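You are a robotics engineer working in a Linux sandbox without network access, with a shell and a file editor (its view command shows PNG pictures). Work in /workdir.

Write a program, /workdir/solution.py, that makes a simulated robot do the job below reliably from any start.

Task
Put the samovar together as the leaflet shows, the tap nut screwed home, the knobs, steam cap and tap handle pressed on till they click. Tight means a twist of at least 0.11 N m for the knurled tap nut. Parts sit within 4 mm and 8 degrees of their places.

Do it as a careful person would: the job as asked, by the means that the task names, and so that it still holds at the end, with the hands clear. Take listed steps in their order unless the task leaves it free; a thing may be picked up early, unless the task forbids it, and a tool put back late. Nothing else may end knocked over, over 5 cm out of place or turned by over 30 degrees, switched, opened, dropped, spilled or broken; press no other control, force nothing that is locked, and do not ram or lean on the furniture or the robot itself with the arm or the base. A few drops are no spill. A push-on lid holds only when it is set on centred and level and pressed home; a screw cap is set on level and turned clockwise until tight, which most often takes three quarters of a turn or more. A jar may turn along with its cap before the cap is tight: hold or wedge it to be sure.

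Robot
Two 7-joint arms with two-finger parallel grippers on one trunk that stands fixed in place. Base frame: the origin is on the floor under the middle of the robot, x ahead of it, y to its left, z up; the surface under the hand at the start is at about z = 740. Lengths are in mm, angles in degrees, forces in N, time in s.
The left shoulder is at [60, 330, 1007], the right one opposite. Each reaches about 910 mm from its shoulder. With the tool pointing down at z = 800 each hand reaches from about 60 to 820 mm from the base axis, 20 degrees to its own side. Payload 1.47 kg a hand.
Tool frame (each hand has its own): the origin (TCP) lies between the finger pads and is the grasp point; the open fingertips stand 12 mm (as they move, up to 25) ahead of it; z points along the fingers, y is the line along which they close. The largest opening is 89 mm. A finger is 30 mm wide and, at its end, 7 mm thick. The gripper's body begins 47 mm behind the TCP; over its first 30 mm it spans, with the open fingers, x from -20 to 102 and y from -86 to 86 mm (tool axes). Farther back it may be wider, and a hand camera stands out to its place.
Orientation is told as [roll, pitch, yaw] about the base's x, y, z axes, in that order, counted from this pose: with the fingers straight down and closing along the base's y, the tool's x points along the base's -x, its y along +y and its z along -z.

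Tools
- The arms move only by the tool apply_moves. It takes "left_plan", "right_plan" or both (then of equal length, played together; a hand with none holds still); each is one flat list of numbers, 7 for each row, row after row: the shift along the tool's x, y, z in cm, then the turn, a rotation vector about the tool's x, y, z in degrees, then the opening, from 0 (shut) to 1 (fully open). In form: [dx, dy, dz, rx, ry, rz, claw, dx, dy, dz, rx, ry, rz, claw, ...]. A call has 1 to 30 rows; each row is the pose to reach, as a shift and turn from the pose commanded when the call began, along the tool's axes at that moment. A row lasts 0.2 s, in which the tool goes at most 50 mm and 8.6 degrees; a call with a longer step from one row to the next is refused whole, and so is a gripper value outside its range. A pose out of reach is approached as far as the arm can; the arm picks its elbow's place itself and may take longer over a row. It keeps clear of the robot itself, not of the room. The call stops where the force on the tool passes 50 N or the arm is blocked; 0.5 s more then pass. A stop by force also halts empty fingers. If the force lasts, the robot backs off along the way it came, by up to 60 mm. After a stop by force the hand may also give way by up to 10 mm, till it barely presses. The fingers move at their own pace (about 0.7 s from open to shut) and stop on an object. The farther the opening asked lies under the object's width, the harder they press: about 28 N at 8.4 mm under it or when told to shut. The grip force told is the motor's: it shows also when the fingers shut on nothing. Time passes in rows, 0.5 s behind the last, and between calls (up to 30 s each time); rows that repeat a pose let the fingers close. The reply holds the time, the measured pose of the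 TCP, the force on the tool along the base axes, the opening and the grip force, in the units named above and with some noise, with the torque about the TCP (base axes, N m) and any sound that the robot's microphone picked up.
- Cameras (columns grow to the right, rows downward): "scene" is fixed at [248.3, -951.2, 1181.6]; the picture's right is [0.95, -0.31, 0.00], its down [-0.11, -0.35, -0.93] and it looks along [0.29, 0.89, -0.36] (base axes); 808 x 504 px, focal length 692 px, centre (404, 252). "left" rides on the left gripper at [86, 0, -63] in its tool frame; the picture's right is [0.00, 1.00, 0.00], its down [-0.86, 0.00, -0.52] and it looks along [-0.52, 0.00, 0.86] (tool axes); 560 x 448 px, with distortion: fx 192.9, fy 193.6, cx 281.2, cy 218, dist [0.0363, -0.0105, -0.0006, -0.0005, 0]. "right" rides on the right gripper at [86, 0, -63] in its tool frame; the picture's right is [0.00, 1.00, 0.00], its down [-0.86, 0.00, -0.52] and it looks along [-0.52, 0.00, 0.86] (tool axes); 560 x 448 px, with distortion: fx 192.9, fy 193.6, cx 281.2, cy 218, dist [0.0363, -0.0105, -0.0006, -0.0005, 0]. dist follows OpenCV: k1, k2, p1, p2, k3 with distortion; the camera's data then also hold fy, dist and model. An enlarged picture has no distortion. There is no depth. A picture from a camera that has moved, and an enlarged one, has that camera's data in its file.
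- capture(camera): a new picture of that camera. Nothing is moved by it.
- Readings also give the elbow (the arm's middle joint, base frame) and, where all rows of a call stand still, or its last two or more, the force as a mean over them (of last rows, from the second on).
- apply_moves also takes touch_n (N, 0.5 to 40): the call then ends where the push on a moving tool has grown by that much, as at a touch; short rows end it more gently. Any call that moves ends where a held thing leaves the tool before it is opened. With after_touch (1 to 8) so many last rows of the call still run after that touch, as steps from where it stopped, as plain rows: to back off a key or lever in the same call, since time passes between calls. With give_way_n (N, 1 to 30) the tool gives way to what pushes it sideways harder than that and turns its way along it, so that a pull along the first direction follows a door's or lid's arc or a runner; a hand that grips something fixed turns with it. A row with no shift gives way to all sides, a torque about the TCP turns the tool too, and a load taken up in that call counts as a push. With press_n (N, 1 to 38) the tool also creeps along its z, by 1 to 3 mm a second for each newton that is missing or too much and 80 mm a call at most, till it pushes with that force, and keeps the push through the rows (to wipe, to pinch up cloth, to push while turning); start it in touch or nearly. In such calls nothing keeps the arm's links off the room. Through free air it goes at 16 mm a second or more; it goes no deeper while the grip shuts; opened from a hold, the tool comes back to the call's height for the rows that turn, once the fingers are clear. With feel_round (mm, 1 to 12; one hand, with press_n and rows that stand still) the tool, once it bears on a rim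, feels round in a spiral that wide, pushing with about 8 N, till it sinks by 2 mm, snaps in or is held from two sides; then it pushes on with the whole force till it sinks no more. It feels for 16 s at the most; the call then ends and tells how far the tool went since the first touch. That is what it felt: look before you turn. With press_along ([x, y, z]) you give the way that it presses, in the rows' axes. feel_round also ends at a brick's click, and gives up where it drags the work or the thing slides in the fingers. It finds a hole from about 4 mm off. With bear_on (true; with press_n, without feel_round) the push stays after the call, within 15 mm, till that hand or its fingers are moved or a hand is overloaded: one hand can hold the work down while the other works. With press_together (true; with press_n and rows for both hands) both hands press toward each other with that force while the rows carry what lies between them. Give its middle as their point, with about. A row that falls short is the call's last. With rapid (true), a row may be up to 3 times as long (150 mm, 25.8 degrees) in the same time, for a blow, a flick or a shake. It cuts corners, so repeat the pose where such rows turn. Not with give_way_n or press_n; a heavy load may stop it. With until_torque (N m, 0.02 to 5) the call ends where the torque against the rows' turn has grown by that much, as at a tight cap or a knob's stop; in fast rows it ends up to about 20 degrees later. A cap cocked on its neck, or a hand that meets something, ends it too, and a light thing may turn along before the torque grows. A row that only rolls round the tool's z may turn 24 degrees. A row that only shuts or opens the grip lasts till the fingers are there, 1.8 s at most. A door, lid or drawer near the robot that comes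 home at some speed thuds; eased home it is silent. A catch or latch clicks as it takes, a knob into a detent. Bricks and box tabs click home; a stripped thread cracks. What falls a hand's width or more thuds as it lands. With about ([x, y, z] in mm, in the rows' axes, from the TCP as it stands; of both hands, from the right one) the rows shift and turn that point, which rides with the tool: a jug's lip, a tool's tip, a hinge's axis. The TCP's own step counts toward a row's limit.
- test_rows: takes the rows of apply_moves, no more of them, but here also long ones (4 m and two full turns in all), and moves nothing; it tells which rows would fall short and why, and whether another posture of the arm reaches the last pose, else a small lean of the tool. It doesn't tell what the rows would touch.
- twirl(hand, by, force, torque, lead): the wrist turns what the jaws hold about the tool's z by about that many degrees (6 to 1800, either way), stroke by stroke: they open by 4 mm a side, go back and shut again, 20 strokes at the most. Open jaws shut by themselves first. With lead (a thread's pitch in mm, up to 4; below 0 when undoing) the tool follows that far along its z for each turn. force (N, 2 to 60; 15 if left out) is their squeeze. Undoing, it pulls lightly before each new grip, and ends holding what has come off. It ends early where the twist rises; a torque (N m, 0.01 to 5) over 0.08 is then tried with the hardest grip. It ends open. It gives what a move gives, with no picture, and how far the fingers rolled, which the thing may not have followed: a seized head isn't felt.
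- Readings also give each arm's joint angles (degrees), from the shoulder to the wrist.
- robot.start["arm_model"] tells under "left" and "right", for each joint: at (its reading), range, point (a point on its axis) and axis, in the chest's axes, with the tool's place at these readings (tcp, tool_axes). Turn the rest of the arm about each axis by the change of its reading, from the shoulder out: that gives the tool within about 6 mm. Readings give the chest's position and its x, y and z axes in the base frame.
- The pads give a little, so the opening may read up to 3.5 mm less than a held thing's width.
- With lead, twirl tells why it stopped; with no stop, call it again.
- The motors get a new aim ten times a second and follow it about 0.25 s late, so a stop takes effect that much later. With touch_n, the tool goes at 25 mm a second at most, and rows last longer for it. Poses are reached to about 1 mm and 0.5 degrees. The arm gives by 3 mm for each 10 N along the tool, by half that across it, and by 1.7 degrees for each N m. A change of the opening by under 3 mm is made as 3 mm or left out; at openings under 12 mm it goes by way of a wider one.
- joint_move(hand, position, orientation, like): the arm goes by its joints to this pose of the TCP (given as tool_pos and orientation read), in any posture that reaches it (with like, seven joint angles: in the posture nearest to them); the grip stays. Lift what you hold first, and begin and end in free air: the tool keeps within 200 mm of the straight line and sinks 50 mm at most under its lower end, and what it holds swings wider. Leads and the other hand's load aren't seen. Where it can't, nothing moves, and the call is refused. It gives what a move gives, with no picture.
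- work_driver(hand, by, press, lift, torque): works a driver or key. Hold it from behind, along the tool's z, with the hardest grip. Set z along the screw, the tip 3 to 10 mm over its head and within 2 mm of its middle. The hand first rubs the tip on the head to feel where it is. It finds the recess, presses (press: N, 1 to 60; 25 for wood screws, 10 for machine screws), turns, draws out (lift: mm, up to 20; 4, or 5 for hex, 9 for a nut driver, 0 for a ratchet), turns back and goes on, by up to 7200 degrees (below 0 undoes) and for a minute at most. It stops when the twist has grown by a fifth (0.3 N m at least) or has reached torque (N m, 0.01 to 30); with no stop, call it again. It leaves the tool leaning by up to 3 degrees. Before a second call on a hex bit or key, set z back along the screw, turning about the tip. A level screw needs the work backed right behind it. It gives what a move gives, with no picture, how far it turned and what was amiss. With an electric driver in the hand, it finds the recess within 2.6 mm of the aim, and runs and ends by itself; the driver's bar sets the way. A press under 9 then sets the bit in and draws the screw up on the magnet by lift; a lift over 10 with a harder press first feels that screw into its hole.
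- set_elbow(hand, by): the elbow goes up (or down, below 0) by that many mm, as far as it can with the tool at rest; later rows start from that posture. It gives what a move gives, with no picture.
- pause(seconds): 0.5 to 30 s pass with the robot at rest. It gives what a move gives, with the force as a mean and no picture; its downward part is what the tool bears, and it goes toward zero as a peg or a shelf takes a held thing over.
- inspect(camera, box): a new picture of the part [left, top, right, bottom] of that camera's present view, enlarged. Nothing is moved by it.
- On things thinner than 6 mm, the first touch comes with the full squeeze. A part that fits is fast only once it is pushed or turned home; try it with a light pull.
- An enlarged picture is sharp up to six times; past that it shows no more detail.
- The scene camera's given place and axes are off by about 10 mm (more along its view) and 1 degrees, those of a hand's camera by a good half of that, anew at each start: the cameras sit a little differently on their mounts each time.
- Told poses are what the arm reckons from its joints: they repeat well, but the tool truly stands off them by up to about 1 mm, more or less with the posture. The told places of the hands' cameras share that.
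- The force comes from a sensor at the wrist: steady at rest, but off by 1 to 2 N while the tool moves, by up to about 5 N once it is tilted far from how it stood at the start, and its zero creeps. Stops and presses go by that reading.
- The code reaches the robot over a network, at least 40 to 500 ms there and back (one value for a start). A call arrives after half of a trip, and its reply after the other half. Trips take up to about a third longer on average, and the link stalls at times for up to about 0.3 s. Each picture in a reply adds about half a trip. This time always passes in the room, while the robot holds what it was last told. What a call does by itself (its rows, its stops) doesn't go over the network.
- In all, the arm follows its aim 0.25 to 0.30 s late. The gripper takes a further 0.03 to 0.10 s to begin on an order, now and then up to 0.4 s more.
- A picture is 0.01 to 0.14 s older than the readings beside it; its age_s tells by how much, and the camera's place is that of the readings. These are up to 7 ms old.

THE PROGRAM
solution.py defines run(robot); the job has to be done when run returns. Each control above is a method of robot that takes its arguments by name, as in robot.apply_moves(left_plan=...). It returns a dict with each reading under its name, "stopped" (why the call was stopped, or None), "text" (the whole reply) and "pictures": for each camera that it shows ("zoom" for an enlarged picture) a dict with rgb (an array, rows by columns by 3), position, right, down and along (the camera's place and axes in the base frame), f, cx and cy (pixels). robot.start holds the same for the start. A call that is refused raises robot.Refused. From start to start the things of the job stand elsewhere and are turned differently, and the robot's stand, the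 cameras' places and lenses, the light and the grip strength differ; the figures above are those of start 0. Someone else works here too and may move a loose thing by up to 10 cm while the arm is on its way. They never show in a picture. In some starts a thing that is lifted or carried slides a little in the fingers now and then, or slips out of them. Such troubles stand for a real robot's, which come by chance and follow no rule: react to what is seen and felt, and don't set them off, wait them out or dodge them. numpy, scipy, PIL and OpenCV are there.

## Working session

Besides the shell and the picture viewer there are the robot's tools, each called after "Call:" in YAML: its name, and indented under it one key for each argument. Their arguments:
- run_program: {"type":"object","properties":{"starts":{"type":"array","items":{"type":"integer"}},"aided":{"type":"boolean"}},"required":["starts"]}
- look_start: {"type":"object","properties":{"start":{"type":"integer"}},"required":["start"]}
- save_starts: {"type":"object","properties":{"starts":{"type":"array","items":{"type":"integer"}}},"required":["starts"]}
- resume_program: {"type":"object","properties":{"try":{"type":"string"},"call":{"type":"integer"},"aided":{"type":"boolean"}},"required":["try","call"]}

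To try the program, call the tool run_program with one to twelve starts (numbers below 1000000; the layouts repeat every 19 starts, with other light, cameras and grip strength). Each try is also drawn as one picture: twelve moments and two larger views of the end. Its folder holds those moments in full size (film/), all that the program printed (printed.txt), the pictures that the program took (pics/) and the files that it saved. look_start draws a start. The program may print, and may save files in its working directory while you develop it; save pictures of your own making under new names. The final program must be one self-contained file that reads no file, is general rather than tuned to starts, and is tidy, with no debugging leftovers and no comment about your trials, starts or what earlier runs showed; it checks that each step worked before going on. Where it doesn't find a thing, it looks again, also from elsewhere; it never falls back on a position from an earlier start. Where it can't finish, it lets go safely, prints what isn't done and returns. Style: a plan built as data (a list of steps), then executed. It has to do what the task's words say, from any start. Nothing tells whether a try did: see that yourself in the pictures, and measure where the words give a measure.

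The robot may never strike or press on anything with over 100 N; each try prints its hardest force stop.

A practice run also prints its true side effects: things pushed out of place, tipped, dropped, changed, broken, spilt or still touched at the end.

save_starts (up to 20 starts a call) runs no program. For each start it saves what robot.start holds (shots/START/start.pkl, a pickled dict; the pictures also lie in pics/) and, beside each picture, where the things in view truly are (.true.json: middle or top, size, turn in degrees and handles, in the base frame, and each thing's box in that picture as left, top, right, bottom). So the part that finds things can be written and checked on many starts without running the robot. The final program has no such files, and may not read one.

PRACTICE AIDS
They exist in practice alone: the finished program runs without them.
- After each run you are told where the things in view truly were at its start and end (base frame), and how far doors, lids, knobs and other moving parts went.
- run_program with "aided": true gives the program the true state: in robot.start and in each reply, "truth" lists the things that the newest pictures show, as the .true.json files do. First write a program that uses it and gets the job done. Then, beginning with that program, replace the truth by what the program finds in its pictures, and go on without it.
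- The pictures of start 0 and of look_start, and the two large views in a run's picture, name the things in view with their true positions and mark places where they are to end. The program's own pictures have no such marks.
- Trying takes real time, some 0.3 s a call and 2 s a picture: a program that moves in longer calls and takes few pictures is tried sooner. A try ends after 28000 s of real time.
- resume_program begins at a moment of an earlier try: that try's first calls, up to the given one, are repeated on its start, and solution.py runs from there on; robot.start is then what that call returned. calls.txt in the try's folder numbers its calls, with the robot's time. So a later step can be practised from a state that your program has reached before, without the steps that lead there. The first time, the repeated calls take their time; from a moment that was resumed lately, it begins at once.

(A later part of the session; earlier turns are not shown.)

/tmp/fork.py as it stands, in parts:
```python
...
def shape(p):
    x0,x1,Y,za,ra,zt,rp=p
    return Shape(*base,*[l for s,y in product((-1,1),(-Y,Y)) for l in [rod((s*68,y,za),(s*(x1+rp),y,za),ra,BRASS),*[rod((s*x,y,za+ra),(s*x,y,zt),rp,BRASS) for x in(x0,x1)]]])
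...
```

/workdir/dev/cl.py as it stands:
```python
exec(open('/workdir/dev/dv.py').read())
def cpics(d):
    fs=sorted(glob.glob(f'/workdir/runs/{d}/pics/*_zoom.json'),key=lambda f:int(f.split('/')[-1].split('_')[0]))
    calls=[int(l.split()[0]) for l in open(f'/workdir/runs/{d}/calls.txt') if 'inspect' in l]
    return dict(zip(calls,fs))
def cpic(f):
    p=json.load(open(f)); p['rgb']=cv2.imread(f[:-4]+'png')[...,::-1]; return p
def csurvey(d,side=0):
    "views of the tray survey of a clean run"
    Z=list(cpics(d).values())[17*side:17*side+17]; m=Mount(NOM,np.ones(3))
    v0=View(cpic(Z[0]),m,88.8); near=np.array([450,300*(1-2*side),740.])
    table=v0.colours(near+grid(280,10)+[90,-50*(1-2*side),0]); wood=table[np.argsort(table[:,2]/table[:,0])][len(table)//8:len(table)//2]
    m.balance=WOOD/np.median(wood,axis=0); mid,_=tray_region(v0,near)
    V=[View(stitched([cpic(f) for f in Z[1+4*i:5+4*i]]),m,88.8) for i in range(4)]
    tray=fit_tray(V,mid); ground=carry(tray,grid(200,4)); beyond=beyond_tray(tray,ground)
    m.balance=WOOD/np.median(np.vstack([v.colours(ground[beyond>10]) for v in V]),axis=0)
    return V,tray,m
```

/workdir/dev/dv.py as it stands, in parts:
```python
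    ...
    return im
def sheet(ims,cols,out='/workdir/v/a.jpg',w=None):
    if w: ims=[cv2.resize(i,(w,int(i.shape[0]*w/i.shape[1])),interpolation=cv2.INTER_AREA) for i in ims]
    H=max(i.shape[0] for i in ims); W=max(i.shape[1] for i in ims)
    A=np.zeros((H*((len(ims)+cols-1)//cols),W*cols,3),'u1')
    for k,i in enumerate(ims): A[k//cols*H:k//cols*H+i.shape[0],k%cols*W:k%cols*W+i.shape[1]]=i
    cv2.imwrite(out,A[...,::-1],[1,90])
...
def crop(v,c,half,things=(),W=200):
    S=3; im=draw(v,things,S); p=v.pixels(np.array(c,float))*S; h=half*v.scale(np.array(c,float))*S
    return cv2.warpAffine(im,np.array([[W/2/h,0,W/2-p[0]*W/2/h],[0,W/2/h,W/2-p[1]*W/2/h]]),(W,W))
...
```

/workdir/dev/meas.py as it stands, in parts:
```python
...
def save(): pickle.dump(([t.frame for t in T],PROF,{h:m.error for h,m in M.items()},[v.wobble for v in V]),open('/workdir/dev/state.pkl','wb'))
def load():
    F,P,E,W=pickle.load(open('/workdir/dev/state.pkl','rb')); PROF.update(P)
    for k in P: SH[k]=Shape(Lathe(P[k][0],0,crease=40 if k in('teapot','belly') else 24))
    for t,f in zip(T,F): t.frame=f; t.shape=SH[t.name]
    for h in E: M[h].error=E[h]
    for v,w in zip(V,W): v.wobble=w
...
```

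View /workdir/runs/037_start254/film.png

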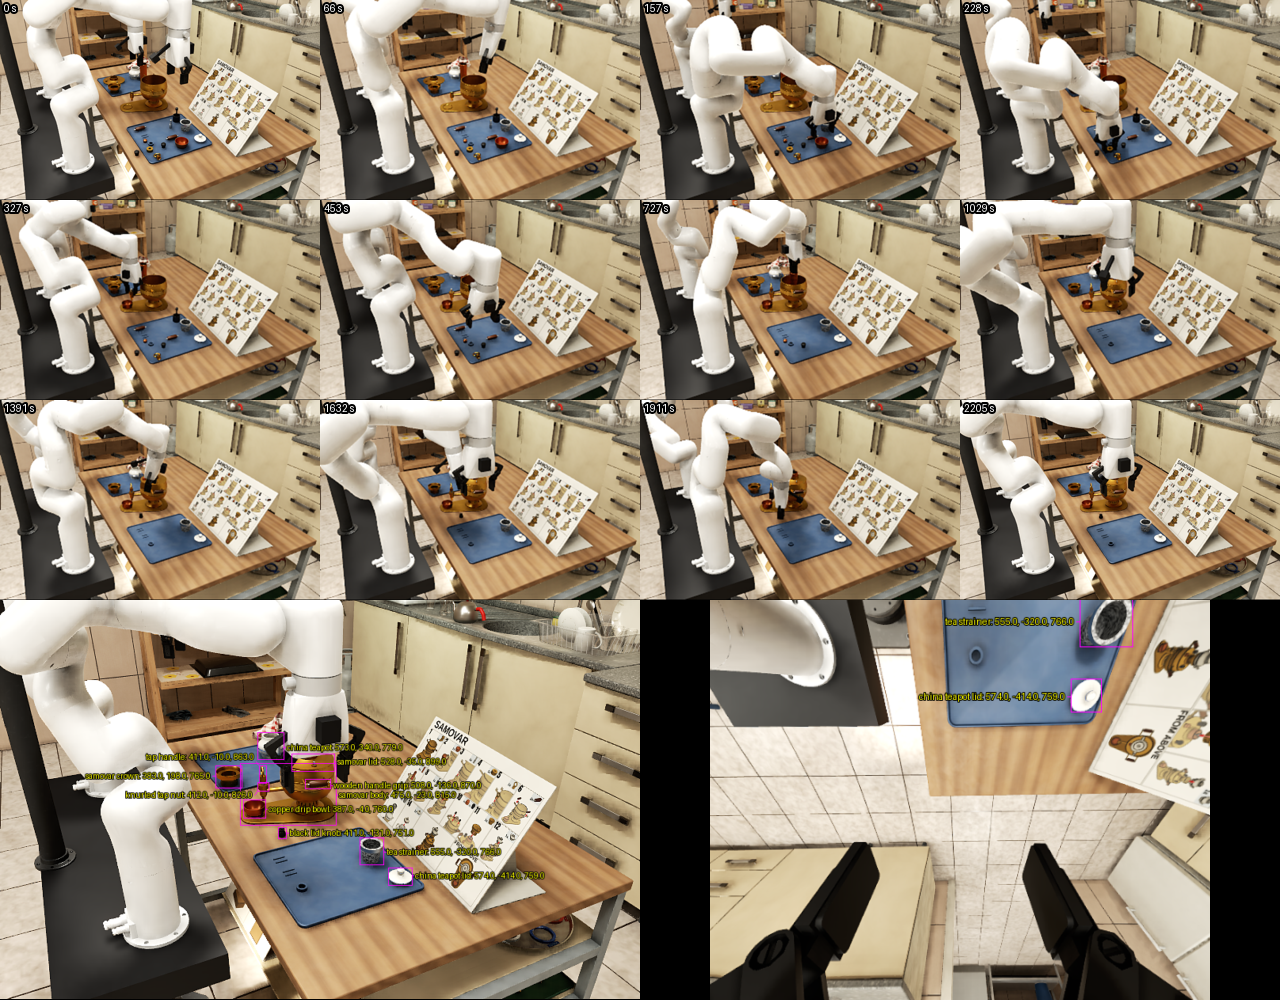

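```bash
cd /workdir; cat runs/037_start254/printed.txt | head -30; grep -v -E "apply_moves$|inspect$" runs/037_start254/calls.txt | head -40; python3 - <<'E'
from PIL import Image
import glob
ims=[Image.open(f'/workdir/runs/037_start{s}/film.png').crop((0,600,640,1000)).resize((640,400)) for s in range(245,254)]
W=Image.new('RGB',(1920,1200))
for i,m in enumerate(ims): W.paste(m,(640*(i%3),400*(i//3)))
W.save('/workdir/v/ends037.jpg',quality=88)
E
cat src/f_plan.py | sed -n 41,90p; ls runs/037_start254/pics | head -8; cat runs/037_start254/pics/*zoom.json | head -c 700
```

```text
Trouble: the tap handle slipped out of the fingers
Trouble: the knob slipped out of the fingers
Trouble: the knob slipped out of the fingers
Trouble: the knob is no longer where it was
Trouble: the fingers missed the knob, or took more than that
Trouble: the fingers missed the knob, or took more than that
Trouble: the fingers missed the knob, or took more than that
Trouble: the knob is no longer where it was
Trouble: the knob is no longer where it was
Trouble: the knob is no longer where it was
Trouble: the fingers missed the knob, or took more than that
Trouble: the fingers missed the knob, or took more than that
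Trouble: the knob does not go into its place
Given up: the knob does not go into its place.  Not done: knob, crown, teapot, strainer, teapot lid.
1006 2011.2 s joint_move
@dataclass(frozen=True, eq=False)
class Step:
    """One part put in its place.

    seat is the part's place in the frame of the thing that it goes `on`.  The part comes down from
    `hover` mm above its seat, after a level move from `slide` if something hangs over the seat.
    A part that hides its seat is held `aside` for the look.  It comes to rest `loose` mm above its
    seat, and has gone in once it is within `slack` mm of that.  One that would swing between the pads
    is pushed only lightly till it is down to where its seat `guides` it.  `then` names the work that follows.
    """
    part: str
    on: str
    seat: np.ndarray
    hover: float
    then: tuple = ()
    loose: float = 0.0
    slide: tuple = (0, 0, 0)
    aside: float = 0.0
    slack: float = 3.0
    guides: float = np.inf


ALONG_Y = turn(EX, -90)
PLAN = [
    Step("drip bowl", "body", pose(RING_AT + 5.8 * EZ), 7.5, slide=(0, -24, 0), slack=4),
    Step("tap cone", "body", pose(TAP_AT + 66 * EZ), 34),
    Step("tap nut", "tap cone", pose(14 * EZ), 47, then=("screw",), loose=6, slack=2),
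    Step("tap handle", "tap cone", pose(35 * EZ), 25, then=("click",), loose=1.5),
    Step("grip", "body", pose((-FORK_X, -31, FORK_Z), ALONG_Y), 22, slack=5),
    Step("grip", "body", pose((FORK_X, -31, FORK_Z), ALONG_Y), 22, slack=5),
    Step("fire tube", "body", pose(52 * EZ), 20),
    Step("basket", "fire tube", pose(78 * EZ), 76, guides=56),
    Step("lid", "body", pose(144 * EZ), 70, aside=95),
    Step("steam cap", "lid", pose((0, VENT_Y, BOSS_Z)), 21, then=("click",), loose=1),
    Step("knob", "lid", pose((-PIN_X, 0, BOSS_Z)), 21, then=("click",), loose=1),
    Step("knob", "lid", pose((PIN_X, 0, BOSS_Z)), 21, then=("click", "straighten"), loose=1),
    Step("crown", "fire tube", pose(128 * EZ), 40),
    Step("teapot", "crown", pose(32 * EZ), 20, aside=70),
    Step("strainer", "teapot", pose(34 * EZ), 50),
    Step("teapot lid", "strainer", pose(38 * EZ), 26, then=("centre",)),
]


000_left.json
000_left.png
000_right.json
000_right.png
000_scene.json
000_scene.png
004_zoom.json
004_zoom.png
{"position": [398.3, 256.1, 1154.7], "right": [-0.6498, 0.7602, 0.0014], "down": [0.7098, 0.606, 0.3593], "along": [0.2722, 0.2344, -0.9332], "f": 191.9, "cx": 280.4, "cy": 215.1, "age_s": 0.048}{"position": [478.3, 149.6, 1060.8], "right": [-0.7095, 0.7047, -0.0053], "down": [0.6005, 0.6085, 0.5188], "along": [0.3688, 0.365, -0.8549], "f": 378.1, "cx": 546.6, "cy": 421.9, "age_s": 0.032}{"position": [478.3, 149.6, 1060.9], "right": [-0.7095, 0.7047, -0.0054], "down": [0.6005, 0.6085, 0.5187], "along": [0.3688, 0.3649, -0.8549], "f": 379.3, "cx": 542.3, "cy": 190.1, "age_s": 0.025}{"position": [478.3, 149.7, 1061.0], "right": [-0.7095, 0.7047, -0.0054], "down": [0.6005, 0.6085, 0.5187], "alo
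```

```bash
cd /workdir; cat src/g_bench.py
```

```text
# ---------------------------------------------------------------- the bench: what is where

FAINT, GLIMPSED, FOUND, CONFIRMED, PLAIN, CERTAIN = 0.18, 0.33, 0.42, 0.5, 0.7, 0.8
LARGE_PARTS = ("lid", "teapot", "fire tube", "crown")
SURVEY = ((130, 0, 340, 90), (50, 25, 320, -110), (-40, 20, 320, 110), (-125, 12, 320, -110))
LEAFLET_SLOPE, LEAFLET_DEPTH = 1.9, 140.0


class Bench:
    """What the robot knows of the table, and how its hands get about over it."""

    def __init__(self, robot):
        self.hands = [Hand(robot, "left"), Hand(robot, "right")]
        names = sorted(["body"] + [step.part for step in PLAN], key=lambda name: -SHAPES[name].radius)
        self.things = [Thing(name, SHAPES[name], seated=name == "body") for name in names]
        self.body = self.things[0]
        self.fittings = Thing("fittings", FITTINGS)
        self.trays = []
        self.fixtures = [rod(hand.shoulder - 280 * EZ, hand.shoulder + 60 * EZ, 75, PALE).skin(15.0)[0]
                         for hand in self.hands]
        self.bumps, self.doubtful = [], []
        self.parked = set()

    def known(self, *but):
        return [thing for thing in (*self.things, self.fittings)
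                if thing.frame is not None and not thing.astray and thing not in but]

    def seated(self, name):
        return next(thing for thing in self.things if thing.seated and thing.name == name)

    def forget_mishaps(self):
        self.bumps, self.doubtful = [], []
        for hand in self.hands:
            hand.shunned.clear()

    def stack(self, base):
        """A seated thing, and all that sits on it."""
        names = {step.part for step in PLAN if step.on == base.name}
        return [base] + [above for thing in self.things if thing.seated and thing.name in names
                         for above in self.stack(thing)]

    def move_stack(self, base, motion):
        for thing in self.stack(base):
            thing.frame = motion @ thing.frame

    def floor(self, points):
        return TABLE_Z + TRAY_FLOOR * np.any([beyond_tray(tray, points) < 0 for tray in self.trays], axis=0)

    def under(self, thing):
        return np.r_[thing.centre[:2], self.floor(thing.centre)]

    def ground(self, thing):
        """Put a loose thing that was seen about at the height of the tray or table right on it."""
        lies, axis = HOLDS[thing.name].lies if thing.name in HOLDS else 0.0, thing.frame[:3, 2]
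        if thing.lean < 2.5:
            thing.frame = turned(thing.frame, thing.centre, swing(axis, EZ))
        elif abs(thing.lean - lies) < 2.5:
            thing.frame = pose(thing.centre, turn(EZ, heading(axis) + 90) @ turn(EX, lies)) @ pose(-thing.shape.centre)
        height = (thing.cloud[:, 2] - self.floor(thing.centre)).min()
        if -3.5 < height < (5.0 if self.with_room(thing, [thing.frame]) else 2.0 * (round(thing.lean) in (0, lies))):
            thing.frame = shifted(thing.frame, -height * EZ)

    def perched(self, thing):
        """Whether an upright thing stands on another one, or leans on it."""
        return thing.lean < 45 and (thing.lean > 6 or thing.cloud[:, 2].min() > self.floor(thing.centre) + 1)

    def cloud(self, *but):
        return np.vstack(self.fixtures + self.bumps + self.doubtful + [thing.cloud for thing in self.known(*but)])

    def free_spots(self, thing, near):
        """Places with room for the thing to stand, on the trays or on the table between them; best first."""
        spots = np.vstack([carry(tray, grid(110, 22)) for tray in (*self.trays, np.mean(self.trays, axis=0))])
        spots[:, 2] = self.floor(spots)
        room = KDTree(self.cloud(thing)[:, :2]).query(spots[:, :2])[0]
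        need, wish = (max(38.0, np.linalg.norm(outline[:, :2], axis=1).max() + 10)
                      for outline in (thing.shape.cloud, thing.cloud - thing.centre))
        chosen = []
        for k in np.argsort(np.linalg.norm((spots - near)[:, :2], axis=1) / 8 - np.minimum(room, wish + 15)):
            if room[k] > need and all(np.linalg.norm(spots[k] - spot) > 60 for spot in chosen):
                chosen.append(spots[k])
        return chosen

    def with_room(self, thing, frames):
        """Those of the poses in which the thing, seen from above, is clear of all else."""
        cloud, middle = self.cloud(thing)[:, :2], thing.at(frames[0]).centre[:2]
        around = KDTree(cloud[np.linalg.norm(cloud - middle, axis=1) < thing.shape.radius + 10])
        return [frame for frame in frames if around.query(thing.at(frame).cloud[:, :2])[0].min() > 6]

    def nearest_hand(self, point):
        return min(self.hands, key=lambda hand: np.linalg.norm(hand.shoulder - point) + 60 * (hand in self.parked))

    def working_hand(self):
        return min(self.hands, key=lambda hand: hand in self.parked)

    def travel(self, hand, goal, margin=10.0, opening=FULL_OPENING):
        """Take the hand to the goal, once the other hand is out of the way."""
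        for other in self.hands:
            if other is not hand:
                self.park(other)
        if hand.wound_up and not hand.held:
            self.unwind(hand)
        self.parked.discard(hand)
        self.cross(hand, goal, margin, opening)

    def cross(self, hand, goal, margin, opening=FULL_OPENING):
        """Go up, over all that stands or may have been put near the way, and feel the way down.

        Empty fingers go to the opening on the way.
        """
        if hand.caught:
            raise Trouble(f"the {hand.side} hand is caught")
        widths = [hand.width] if hand.held else np.linspace(hand.width, opening, 3)
        boxes, cloud = np.vstack([hand_boxes(width) for width in widths]), self.cloud(hand.held)
        load = (carry(hand.hold, hand.held.shape.cloud) if hand.held
                else np.vstack([corners for width in widths for corners in hand_boxes(width)[:2]]))
        boxes = np.vstack([boxes, [[load.min(0), load.max(0)]]])
        tops = [(thing.centre, 170, thing.cloud[:, 2].max()) for thing in self.known(hand.held) if not thing.seated]
        if self.body in self.known() and np.linalg.norm((goal - hand.tool)[:2, 3]) > 130:
            tops.append((self.body.centre, 250, self.body.cloud[:, 2].max()))
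        way, heights = hand.way_to(goal), []
        for tool in way:
            top = max([TABLE_Z + TRAY_RIM_Z]
                      + [z for at, near, z in tops if np.linalg.norm((at - tool[:3, 3])[:2]) < near])
            lift = needed_lift(tool, boxes, cloud, margin, top + margin - lowest(tool, boxes))
            heights.append(max(tool[2, 3] + lift, hand.least_height(tool)))
        heights = np.max([heights, [*heights[1:], goal[2, 3]], [way[0][2, 3], *heights[:-1]]], axis=0)
        if not hand.held:
            heights = np.maximum(heights, [tool[2, 3] for tool in way])
        heights = np.minimum(np.maximum.accumulate(heights), np.maximum.accumulate(heights[::-1])[::-1])
        raised = [shifted(tool, (height - tool[2, 3]) * EZ) for tool, height in zip(way, heights)]
        if heights[0] > way[0][2, 3] + 1:
            hand.go(raised[0], near=40.0, rest=0)
        if not hand.held:
            hand.opening = opening
        hand.go(*raised[1:], near=40.0 if heights[-1] > goal[2, 3] + 1 else margin - 7)
        if heights[-1] > goal[2, 3] + 1:
            hand.go(goal, near=margin - 7, touch_n=8.0)

    def park(self, hand):
        if hand not in self.parked:
            wrist = np.clip(hand.wrist_angle(hand.tool), -120, 120)
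            rotation = turn(EZ, hand.sign * 30 + 180 - wrist) @ FINGERS_DOWN
            self.cross(hand, pose(hand.shoulder + [270, hand.sign * 155, 70], rotation), 25.0)
            self.parked.add(hand)

    def unwind(self, hand):
        with suppress(Trouble):
            self.park(hand)
        with suppress(hand.robot.Refused):
            hand.unwind()

    def visit(self, hand, point, *how):
        """Take the camera to a viewpoint of that point, or as near over it as there is room."""
        tool = hand.viewpoint(point, *how)
        lift = needed_lift(tool, hand_boxes(FULL_OPENING), self.cloud(hand.held), 24.0, 0.0)
        self.travel(hand, shifted(tool, lift * EZ), 24.0)

    def round_trip(self, hand, point, distance):
        """Visit three viewpoints round the point, yielding at each."""
        for wrist in np.array([110, 0, -110]) * (1 if hand.wrist_angle(hand.tool) > 0 else -1):
            self.visit(hand, point, distance, wrist)
            yield

    def find_tray(self, hand):
        for ahead, aside in ((390, -30), (500, -30), (300, 60)):
            near = np.r_[hand.shoulder[:2] + [ahead, hand.sign * aside], TABLE_Z]
            self.visit(hand, near, 420, hand.sign * 135)
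            view = View(hand.picture((0, 0, 560, 448)), hand.mount, hand.width)
            table = view.colours(near + grid(280, 10) + [90, -50 * hand.sign, 0])
            wood = table[np.argsort(table[:, 2] / table[:, 0])][len(table) // 8:len(table) // 2]
            hand.mount.balance_by(wood)
            middle, _ = tray_region(view, near)
            if middle is not None:
                return np.r_[middle, TABLE_Z]
        raise Trouble(f"no tray is to be seen on the {hand.side}")

    def survey(self, hand):
        """Look at this hand's tray from all round: find the things, by them its camera's true place, and
        then once more those that are not plain to see.
        """
        middle, views = self.find_tray(hand), []
        for wrist, pitch, distance, aside in SURVEY:
            self.visit(hand, middle, distance, hand.sign * wrist, pitch, hand.sign * aside)
            views.append(hand.look_round())
        tray = fit_tray(views, middle[:2])
        if tray is None:
            raise Trouble(f"the tray on the {hand.side} could not be measured")
        self.trays.append(tray)
        ground = carry(tray, grid(200, 4))
        beyond = beyond_tray(tray, ground)
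        self.fixtures.append(ground[np.abs(beyond + 3) < 3] + TRAY_RIM_Z * EZ)
        hand.mount.balance_by(np.vstack([view.colours(ground[beyond > 10]) for view in views]))
        if hand.sign < 0:
            self.fittings.frame = tray @ pose(FITTINGS_AT)
            self.find_leaflet(tray, views)
        parts = [thing for thing in self.things[1:] if (thing.name in LARGE_PARTS) == (hand.sign > 0)]
        standing = [thing for thing in parts
                    if not HOLDS[thing.name].lies and self.locate(thing, views, tray[:3, 3], 240)]
        for thing in standing:
            thing.frame[2, 3] = self.floor(thing.centre)
        fit(standing, views, [3, 3, 0.1, 0.1, 0.1, 3], self.known(), reaches=(2.5, 1.5, 1, 1), mount=hand.mount)
        for thing in standing:
            if (likeness(thing, views, self.known()) or 0.0) < PLAIN:
                thing.frame = None
        for thing in parts:
            if thing.frame is not None or self.locate(thing, views, tray[:3, 3], 240):
                self.ground(thing)

    def find_leaflet(self, tray, views):
        """Keep clear of the leaflet, which leans away from the pale edge beyond the tray."""
        ground = carry(tray, grid(360, 6) + [525, 0, 0])
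        seen = np.array([view.sees(ground, ()) for view in views])
        pale = np.array([view.colour_distance(ground, PALE) == 0 for view in views])
        paper = ((pale | ~seen).all(0) & seen.any(0)).reshape(121, 121).astype(np.uint8)
        count, patches, sizes, _ = cv2.connectedComponentsWithStats(paper)
        for k in range(1, count):
            rows, columns = np.nonzero(patches == k)
            if sizes[k, cv2.CC_STAT_AREA] > 60 and np.abs(columns[rows < 50] - 60).min(initial=60) < 25:
                depth = 6.0 * np.maximum.accumulate(patches == k).cumsum(0).ravel()
                sheet = ground + np.outer(depth, LEAFLET_SLOPE * EZ)
                self.fixtures.append(sheet[(depth > 0) & (depth < LEAFLET_DEPTH)])

    def locate(self, thing, views, middle, half, least=FOUND):
        """Search the views for the thing, resting its usual way; tells whether it is found."""
        tilts = [turn(EX, HOLDS[thing.name].lies if thing.name in HOLDS else 0)]
        others = [other for other in self.known(thing) if not (thing.seated and other.seated)]
        found = search(thing, views, tilts, middle, half, self.floor, others)
        if found and found[0][0] > least:
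            thing.frame, thing.astray = found[0][1], False
            return True
        return False

    def samovar(self):
        return as_one(*self.stack(self.body))

    def see_seated(self, base, views, play):
        """Bring the samovar's place up to date by a thing of it, and that thing's turn; tells whether it is seen."""
        group = self.stack(base) if base.name == "lid" else [base]
        seen, spread = as_one(*group), [2.0, 2.0, 0.01, 0.01, 0.01, 0.01 + play / 4]
        if settle(seen, views, spread, self.known(*group), half=4.0, turns=yaws(play, 1)) < GLIMPSED:
            return False
        self.move_stack(self.body, pose((seen.frame - base.frame)[:3, 3]))
        self.move_stack(base, seen.frame @ inverse(base.frame))
        return True

    def see_samovar(self, views, least=GLIMPSED):
        """Bring the samovar's place up to date; tells whether the views show it about where it was."""
        samovar, spread = self.samovar(), [2, 2, 0.01, 0.01, 0.01, 1]
        loose = [thing for thing in self.known() if not thing.seated]
        if samovar.frame is None or settle(samovar, views, spread, loose, half=6.0, turns=yaws(4, 1)) < least:
            return False
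        self.move_stack(self.body, samovar.frame @ inverse(self.body.frame))
        return True

    def locate_samovar(self, views, middle):
        """Search the views for the samovar round a point; tells whether it is found, and which side its tap is on."""
        samovar = self.samovar()
        if not self.locate(samovar, views, middle, 160):
            return False
        tap = Shape(*[lathe for lathe in samovar.shape.lathes if lathe.drawn and lathe.frame[1, 3] < -60])
        sides = [(likeness(Thing("tap", tap, frame), views, [samovar.at(frame)]) or 0.0, frame)
                 for frame in (samovar.frame, samovar.frame @ pose(rotation=turn(EZ, 180)))]
        score, samovar.frame = max(sides, key=lambda side: side[0])
        if score < GLIMPSED:
            return False
        self.ground(samovar)
        self.body.frame = samovar.frame if self.body.frame is None else self.body.frame
        self.move_stack(self.body, samovar.frame @ inverse(self.body.frame))
        return True

    def find_body(self):
        """Find the samovar between the trays, and measure it and its lid's turn in views that hold all of it."""
        between = np.mean([tray[:3, 3] for tray in self.trays], axis=0) + 60 * EX
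        middle = between if self.body.frame is None else self.body.frame[:3, 3]
        hand, views = self.nearest_hand(middle), []
        for _ in self.round_trip(hand, middle + self.samovar().shape.centre, 330):
            views.append(hand.look_round())
            if len(views) > 1 and (self.see_samovar(views, CONFIRMED) or self.locate_samovar(views, middle)):
                for lid in (thing for thing in self.stack(self.body) if thing.name == "lid"):
                    self.see_seated(lid, views, 40)
                return
        raise Trouble("the samovar's body is not to be seen")

    def readings(self, thing, views):
        """Likenesses and poses of the thing in close views: as it is thought to be, propped up, or toppled."""
        others = self.known(thing)
        turns = [np.eye(3)] + [turn(axis, angle) for axis in (EX, EY, EZ) for angle in (-14, -7, 7, 14)]
        for lift in (0, 4, 8, 13):
            seen = thing.at(shifted(thing.frame, lift * EZ))
            for _ in range(2):
                score = settle(seen, views, ANY_WAY, others, half=5.0, turns=turns)
                height = seen.cloud[:, 2].min() - self.floor(seen.centre)
                hovers = height > 3 and self.with_room(thing, [seen.frame])
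                if height > 38 or exposed(seen, views, others):
                    yield score * (0.75 if hovers else 1.0), seen.frame
        for tilt in resting_ways(thing.shape):
            yield from search(thing, views, [tilt], thing.centre, 20, self.floor, others)

    def study(self, thing, hand):
        """Look at the thing closely from three sides; tells whether it is there."""
        views = [hand.look_at(thing.cloud, 14.0)
                 for _ in self.round_trip(hand, thing.centre, 140 + thing.shape.radius)]
        score, frame = 0.0, None
        for rival in self.readings(thing, views):
            score, frame = max((score, frame), rival, key=lambda reading: reading[0])
            if score > CERTAIN:
                break
        others = self.known(thing)
        if score < CONFIRMED or score < CERTAIN and shows_through(thing.at(frame), views, others) > FOUND:
            return False
        flipped = thing.at(frame @ thing.shape.end_for_end)
        thing.frame = flipped.frame if (likeness(flipped, views, others) or 0) > score + 0.03 else frame
        if HOLDS[thing.name].symmetry == 360:
            settle(thing, views, ANY_WAY, others, half=0.7, turns=yaws(180, 1.5, thing.frame[:3, 2]))
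        thing.astray, self.doubtful = False, []
        self.ground(thing)
        return True

    def review(self, views, lost):
        """Note where a lost thing has pushed others to; gives the things that it is not to be mistaken for."""
        unsure = [lost]
        for thing in (thing for thing in self.known(lost, self.fittings) if not thing.seated):
            score = likeness(thing, views, self.known(lost)) or 1.0
            if score < GLIMPSED and self.locate(thing, views, thing.centre, 80, PLAIN):
                self.ground(thing)
                score = PLAIN
            if score < (PLAIN if thing.shape.radius < lost.shape.radius else GLIMPSED):
                unsure.append(thing)
        return self.known(*unsure)

    def on_table(self, point):
        """Whether the point lies between the table's edge and the leaflet."""
        fixtures = np.vstack(self.fixtures)
        leaflet = KDTree(fixtures[fixtures[:, 2] > TABLE_Z + TRAY_RIM_Z + 1, :2])
        return point[0] > self.trays[0][0, 3] - 250 and leaflet.query(point[:2])[0] > 5

    def sightings(self, thing, middle, half):
        """Look round a place from three sides: the likenesses and poses of what may be the thing."""
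        middle = np.r_[middle[:2], TABLE_Z]
        hand = self.nearest_hand(middle)
        views = [hand.look_round() for _ in self.round_trip(hand, middle, half + 120)]
        others = self.review(views, thing)
        usual, *rare = sorted(resting_ways(thing.shape),
                              key=lambda tilt: abs(angle_between(tilt[2], EZ) - HOLDS[thing.name].lies))
        for tilts in ([usual], rare):
            for score, frame in search(thing, views, tilts, middle, half, self.floor, others)[:3]:
                if score > GLIMPSED and self.on_table(thing.at(frame).centre):
                    yield score, frame

    def confirm(self, thing, frame):
        """Whether a close look shows the thing about at that pose."""
        thing.frame, thing.astray = frame, False
        thing.astray = not self.study(thing, self.nearest_hand(thing.centre))
        return not thing.astray

    def search_round(self, thing, *places):
        """Search the places in turn, leaving doubtful sightings till last; tells whether the thing is found."""
        doubtful = []
        for middle, half in places:
            for score, frame in self.sightings(thing, middle, half):
                if score < PLAIN:
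                    doubtful.append((score, frame))
                elif self.confirm(thing, frame):
                    return True
        return any(self.confirm(thing, frame) for _, frame in sorted(doubtful, key=lambda seen: -seen[0])[:4])

    def look_for(self, thing):
        """Search for a thing that is not where it was: near there first, then over the trays and between."""
        places = [(tray[:3, 3], 240) for tray in self.trays[::1 if thing.name in LARGE_PARTS else -1]]
        places.insert(1, ((places[0][0] + places[1][0]) / 2, 240))
        if thing.frame is not None:
            places.insert(0, (thing.centre, 160))
        if not self.search_round(thing, *places):
            thing.frame, thing.astray = None, False
            raise Trouble(f"the {thing.name} is not to be seen")
```

View /workdir/v/ends037.jpg

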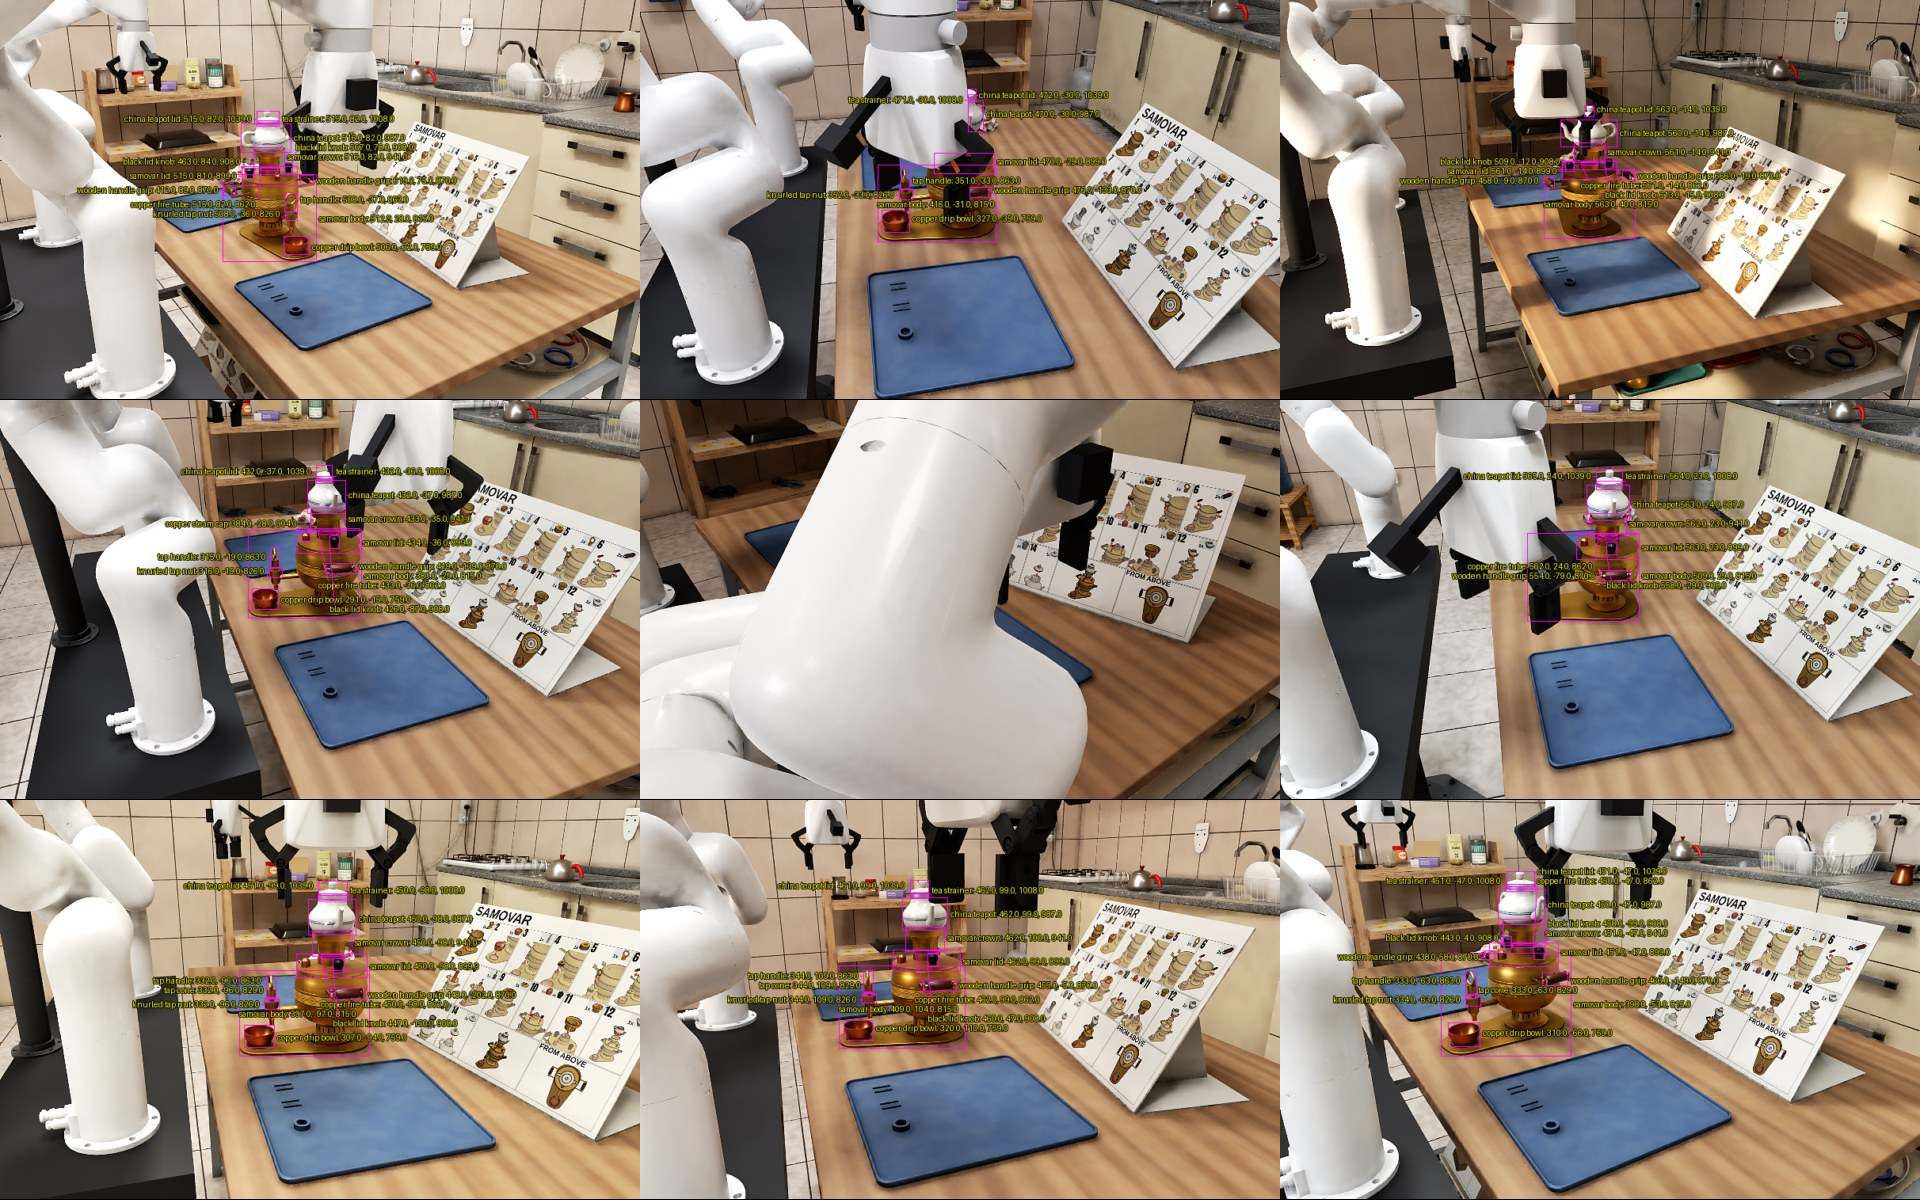

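```bash
cd /workdir; export OMP_NUM_THREADS=1; cat > t.py <<'E'
exec(open('/workdir/dev/cl.py').read())
d='037_start254'; C=cpics(d); T={int(l.split()[0]):float(l.split()[1]) for l in open(f'runs/{d}/calls.txt')}
for c,f in C.items():
    if T[c]<850: continue
    p=json.load(open(f)); im=cv2.imread(f[:-4]+'png'); h,w=im.shape[:2]
    R=np.array([p['right'],p['down'],p['along']]); ray=np.array([(w/2-p['cx'])/p['f'],(h/2-p['cy'])/p['f'],1])@R
    pos=np.array(p['position']); 
    print(c,int(T[c]),f.split('/')[-1][:4],int(p['f']),pos.round(),(pos+ray*(750-pos[2])/ray[2]).round()[:2],(pos+ray*(905-pos[2])/ray[2]).round()[:2]) if p['f']>450 else None
E
python3 t.py | head -150
```

```text
418 852 459_ 1165 [ 545.  -65. 1023.] [536. 153.] [541.  29.]
428 870 469_ 1129 [ 387. -382.  850.] [ 281. -374.] [ 446. -386.]
431 874 472_ 1165 [ 386. -383.  819.] [ 276. -374.] [ 521. -394.]
448 901 490_ 1151 [ 525. -108. 1060.] [529. -52.] [527. -80.]
451 906 493_ 1156 [ 543.  -73. 1060.] [487. -87.] [515. -80.]
453 910 495_ 1156 [ 501.  -68. 1059.] [ 537. -115.] [519. -91.]
520 1070 564_ 1152 [ 515. -155. 1052.] [ 520. -127.] [ 517. -141.]
523 1076 567_ 1160 [ 534. -120. 1001.] [ 506. -125.] [ 524. -122.]
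525 1080 569_ 1152 [ 494. -113.  999.] [ 508. -137.] [ 499. -122.]
534 1138 579_ 1152 [ 588. -174. 1023.] [ 596. -146.] [ 592. -162.]
538 1144 583_ 1160 [ 612. -140. 1013.] [ 584. -142.] [ 601. -141.]
541 1150 586_ 1156 [ 573. -129.  912.] [ 585. -155.] [ 574. -131.]
544 1190 590_ 1107 [ 657. -107.  838.] [ 559. -169.] [732. -60.]
547 1194 593_ 1153 [ 660. -106.  810.] [ 559. -170.] [822.  -3.]
565 1219 611_ 1151 [ 502.  -68. 1060.] [ 536. -114.] [519. -91.]
567 1224 613_ 1156 [ 543.  -72. 1060.] [486. -87.] [515. -79.]
570 1229 616_ 1151 [ 525. -108. 1060.] [530. -51.] [527. -80.]
592 1258 639_ 1164 [ 433. -141.  992.] [ 448. -165.] [ 438. -149.]
595 1263 642_ 1164 [ 473. -148.  910.] [ 446. -153.] [ 472. -148.]
597 1267 644_ 1152 [ 452. -183. 1039.] [ 458. -154.] [ 455. -170.]
600 1284 647_ 1123 [ 428. -258.  848.] [ 457. -158.] [ 411. -316.]
631 1323 679_ 1152 [ 432. -142.  990.] [ 447. -166.] [ 437. -150.]
634 1329 682_ 1156 [ 472. -150.  910.] [ 445. -154.] [ 472. -150.]
636 1333 684_ 1160 [ 454. -184. 1024.] [ 458. -156.] [ 456. -172.]
639 1351 687_ 1107 [ 454. -268.  837.] [ 457. -156.] [ 451. -355.]
642 1355 690_ 1153 [ 453. -272.  808.] [ 457. -158.] [ 447. -464.]
647 1361 695_ 1153 [ 387. -244.  810.] [438. -70.] [ 305. -521.]
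654 1372 702_ 1152 [ 418. -153. 1014.] [ 420. -125.] [ 419. -141.]
657 1377 705_ 1151 [ 435. -116.  902.] [ 408. -124.] [ 435. -116.]
659 1382 707_ 1152 [ 395. -115.  999.] [ 411. -136.] [ 401. -123.]
664 1405 713_ 1152 [ 342. -173.  864.] [ 418. -127.] [ 314. -189.]
667 1409 716_ 1159 [ 337. -178.  833.] [ 413. -131.] [ 271. -219.]
700 1454 749_ 1160 [ 420. -150. 1027.] [ 422. -122.] [ 421. -138.]
703 1460 752_ 1156 [ 436. -114.  899.] [ 410. -122.] [ 438. -113.]
706 1465 756_ 1152 [ 397. -110.  997.] [ 412. -133.] [ 402. -119.]
710 1481 760_ 1137 [ 322. -104.  852.] [ 416. -133.] [274. -88.]
713 1484 763_ 1159 [ 320. -103.  823.] [ 415. -134.] [213. -69.]
745 1526 795_ 1152 [ 394. -110.  999.] [ 412. -132.] [ 401. -119.]
748 1532 798_ 1156 [ 435. -114.  900.] [ 409. -121.] [ 436. -113.]
751 1537 801_ 1152 [ 420. -149. 1025.] [ 422. -121.] [ 421. -137.]
754 1553 805_ 1152 [ 378. -211.  858.] [ 422. -125.] [ 359. -249.]
757 1557 808_ 1160 [ 378. -212.  826.] [ 423. -125.] [ 331. -304.]
789 1597 840_ 1160 [ 420. -149. 1027.] [ 423. -121.] [ 421. -137.]
792 1603 843_ 1156 [ 437. -112.  900.] [ 411. -120.] [ 438. -112.]
795 1609 846_ 1152 [ 397. -110.  998.] [ 413. -132.] [ 403. -118.]
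801 1638 853_ 1151 [321. -97. 855.] [ 419. -129.] [274. -82.]
832 1680 884_ 1160 [ 420. -150. 1029.] [ 423. -121.] [ 421. -137.]
835 1686 887_ 1163 [ 437. -112.  909.] [ 411. -120.] [ 437. -112.]
838 1691 890_ 1160 [ 397. -108. 1004.] [ 413. -133.] [ 403. -118.]
844 1721 897_ 1151 [315. -97. 844.] [ 416. -129.] [251. -77.]
875 1764 928_ 1160 [ 420. -149. 1029.] [ 423. -121.] [ 422. -137.]
878 1769 931_ 1164 [ 437. -113.  910.] [ 411. -120.] [ 436. -113.]
881 1774 934_ 1152 [ 396. -109. 1003.] [ 413. -133.] [ 403. -118.]
884 1793 937_ 1153 [422. -56. 878.] [ 408. -129.] [425. -41.]
887 1797 940_ 1159 [422. -54. 848.] [ 407. -127.] [430. -12.]
892 1805 945_ 1160 [423. -75. 874.] [ 402. -142.] [428. -58.]
899 1816 953_ 1160 [ 393. -115.  999.] [ 410. -136.] [ 400. -123.]
901 1820 955_ 1156 [ 434. -116.  901.] [ 408. -125.] [ 435. -116.]
904 1825 958_ 1160 [ 418. -154. 1013.] [ 421. -126.] [ 419. -142.]
908 1840 962_ 1152 [ 487. -168.  863.] [ 410. -118.] [ 515. -186.]
938 1879 992_ 1160 [ 394. -111.  998.] [ 409. -134.] [ 400. -120.]
940 1883 994_ 1156 [ 432. -114.  899.] [ 407. -123.] [ 433. -114.]
943 1889 997_ 1152 [ 417. -150. 1014.] [ 419. -123.] [ 418. -139.]
947 1905 1001 1165 [ 489. -169.  861.] [ 413. -120.] [ 519. -188.]
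950 1909 1004 1160 [ 491. -169.  828.] [ 413. -119.] [ 566. -219.]
982 1950 1037 1160 [ 417. -151. 1012.] [ 420. -122.] [ 419. -139.]
985 1956 1040 1151 [ 434. -114.  899.] [ 408. -122.] [ 435. -113.]
987 1960 1042 1164 [ 394. -111.  999.] [ 410. -133.] [ 400. -119.]
993 1987 1048 1153 [ 325. -111.  860.] [ 413. -129.] [ 289. -103.]
996 1991 1051 1158 [ 322. -112.  827.] [ 407. -129.] [237. -94.]
1036 2053 1092 1164 [ 417. -152. 1021.] [ 420. -123.] [ 418. -139.]
1039 2059 1095 1151 [ 433. -115.  900.] [ 408. -122.] [ 434. -115.]
1042 2064 1098 1164 [ 394. -112.  999.] [ 410. -134.] [ 400. -120.]
1047 2091 1103 1151 [ 389. -223.  851.] [ 414. -129.] [ 376. -273.]
1050 2094 1106 1158 [ 385. -226.  819.] [ 411. -134.] [ 352. -340.]
1054 2099 1110 993 [ 506. -185.  998.] [560. 138.] [526. -64.]
1056 2102 1112 944 [ 505. -184.  991.] [564. 161.] [526. -62.]
1059 2107 1115 1021 [ 505. -184.  984.] [564. 158.] [525. -68.]
1067 2121 1123 944 [ 505. -184.  991.] [564. 161.] [526. -61.]
1069 2124 1126 984 [ 506. -177. 1004.] [555. 105.] [525. -67.]
1072 2129 1129 1082 [ 507. -177.  996.] [555. 102.] [525. -73.]
1080 2143 1137 998 [ 506. -177. 1004.] [554. 101.] [525. -68.]
1083 2148 1140 1061 [ 508. -178.  996.] [554. 101.] [525. -74.]
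1093 2171 1150 1152 [ 384. -219.  842.] [ 419. -112.] [ 361. -293.]
1100 2181 1157 1164 [ 387. -138. 1014.] [ 415. -131.] [ 399. -135.]
1102 2186 1159 1159 [ 426. -151.  983.] [ 409. -126.] [ 420. -143.]
1105 2191 1162 1155 [ 424. -111.  902.] [ 407. -134.] [ 425. -110.]
```

```bash
cd /workdir; python3 - <<'E'
import cv2,glob,numpy as np
P='/workdir/runs/037_start254/pics/'
ids=[472,564,567,569,579,583,586,590,593,639,642,644,647,679,682,684,687,690,695,702,705,707,713,716,749,752,756,760,763,795,798,801,805,808,853,897,937,940,945,1051,1103,1106,1110,1115,1150,1157,1159,1162]
W=np.zeros((6*230,8*230,3),'u1')
for i,k in enumerate(ids):
    im=cv2.imread(P+f'{k}_zoom.png'); s=228/max(im.shape[:2]); im=cv2.resize(im,None,fx=s,fy=s,interpolation=cv2.INTER_AREA)
    im=(255*(im/255.)**.7).astype('u1'); cv2.putText(im,str(k),(3,16),0,.55,(0,255,255),2)
    y,x=230*(i//8),230*(i%8); W[y:y+im.shape[0],x:x+im.shape[1]]=im
cv2.imwrite('/workdir/v/a.jpg',W)
E
```

```text
(no output)
```

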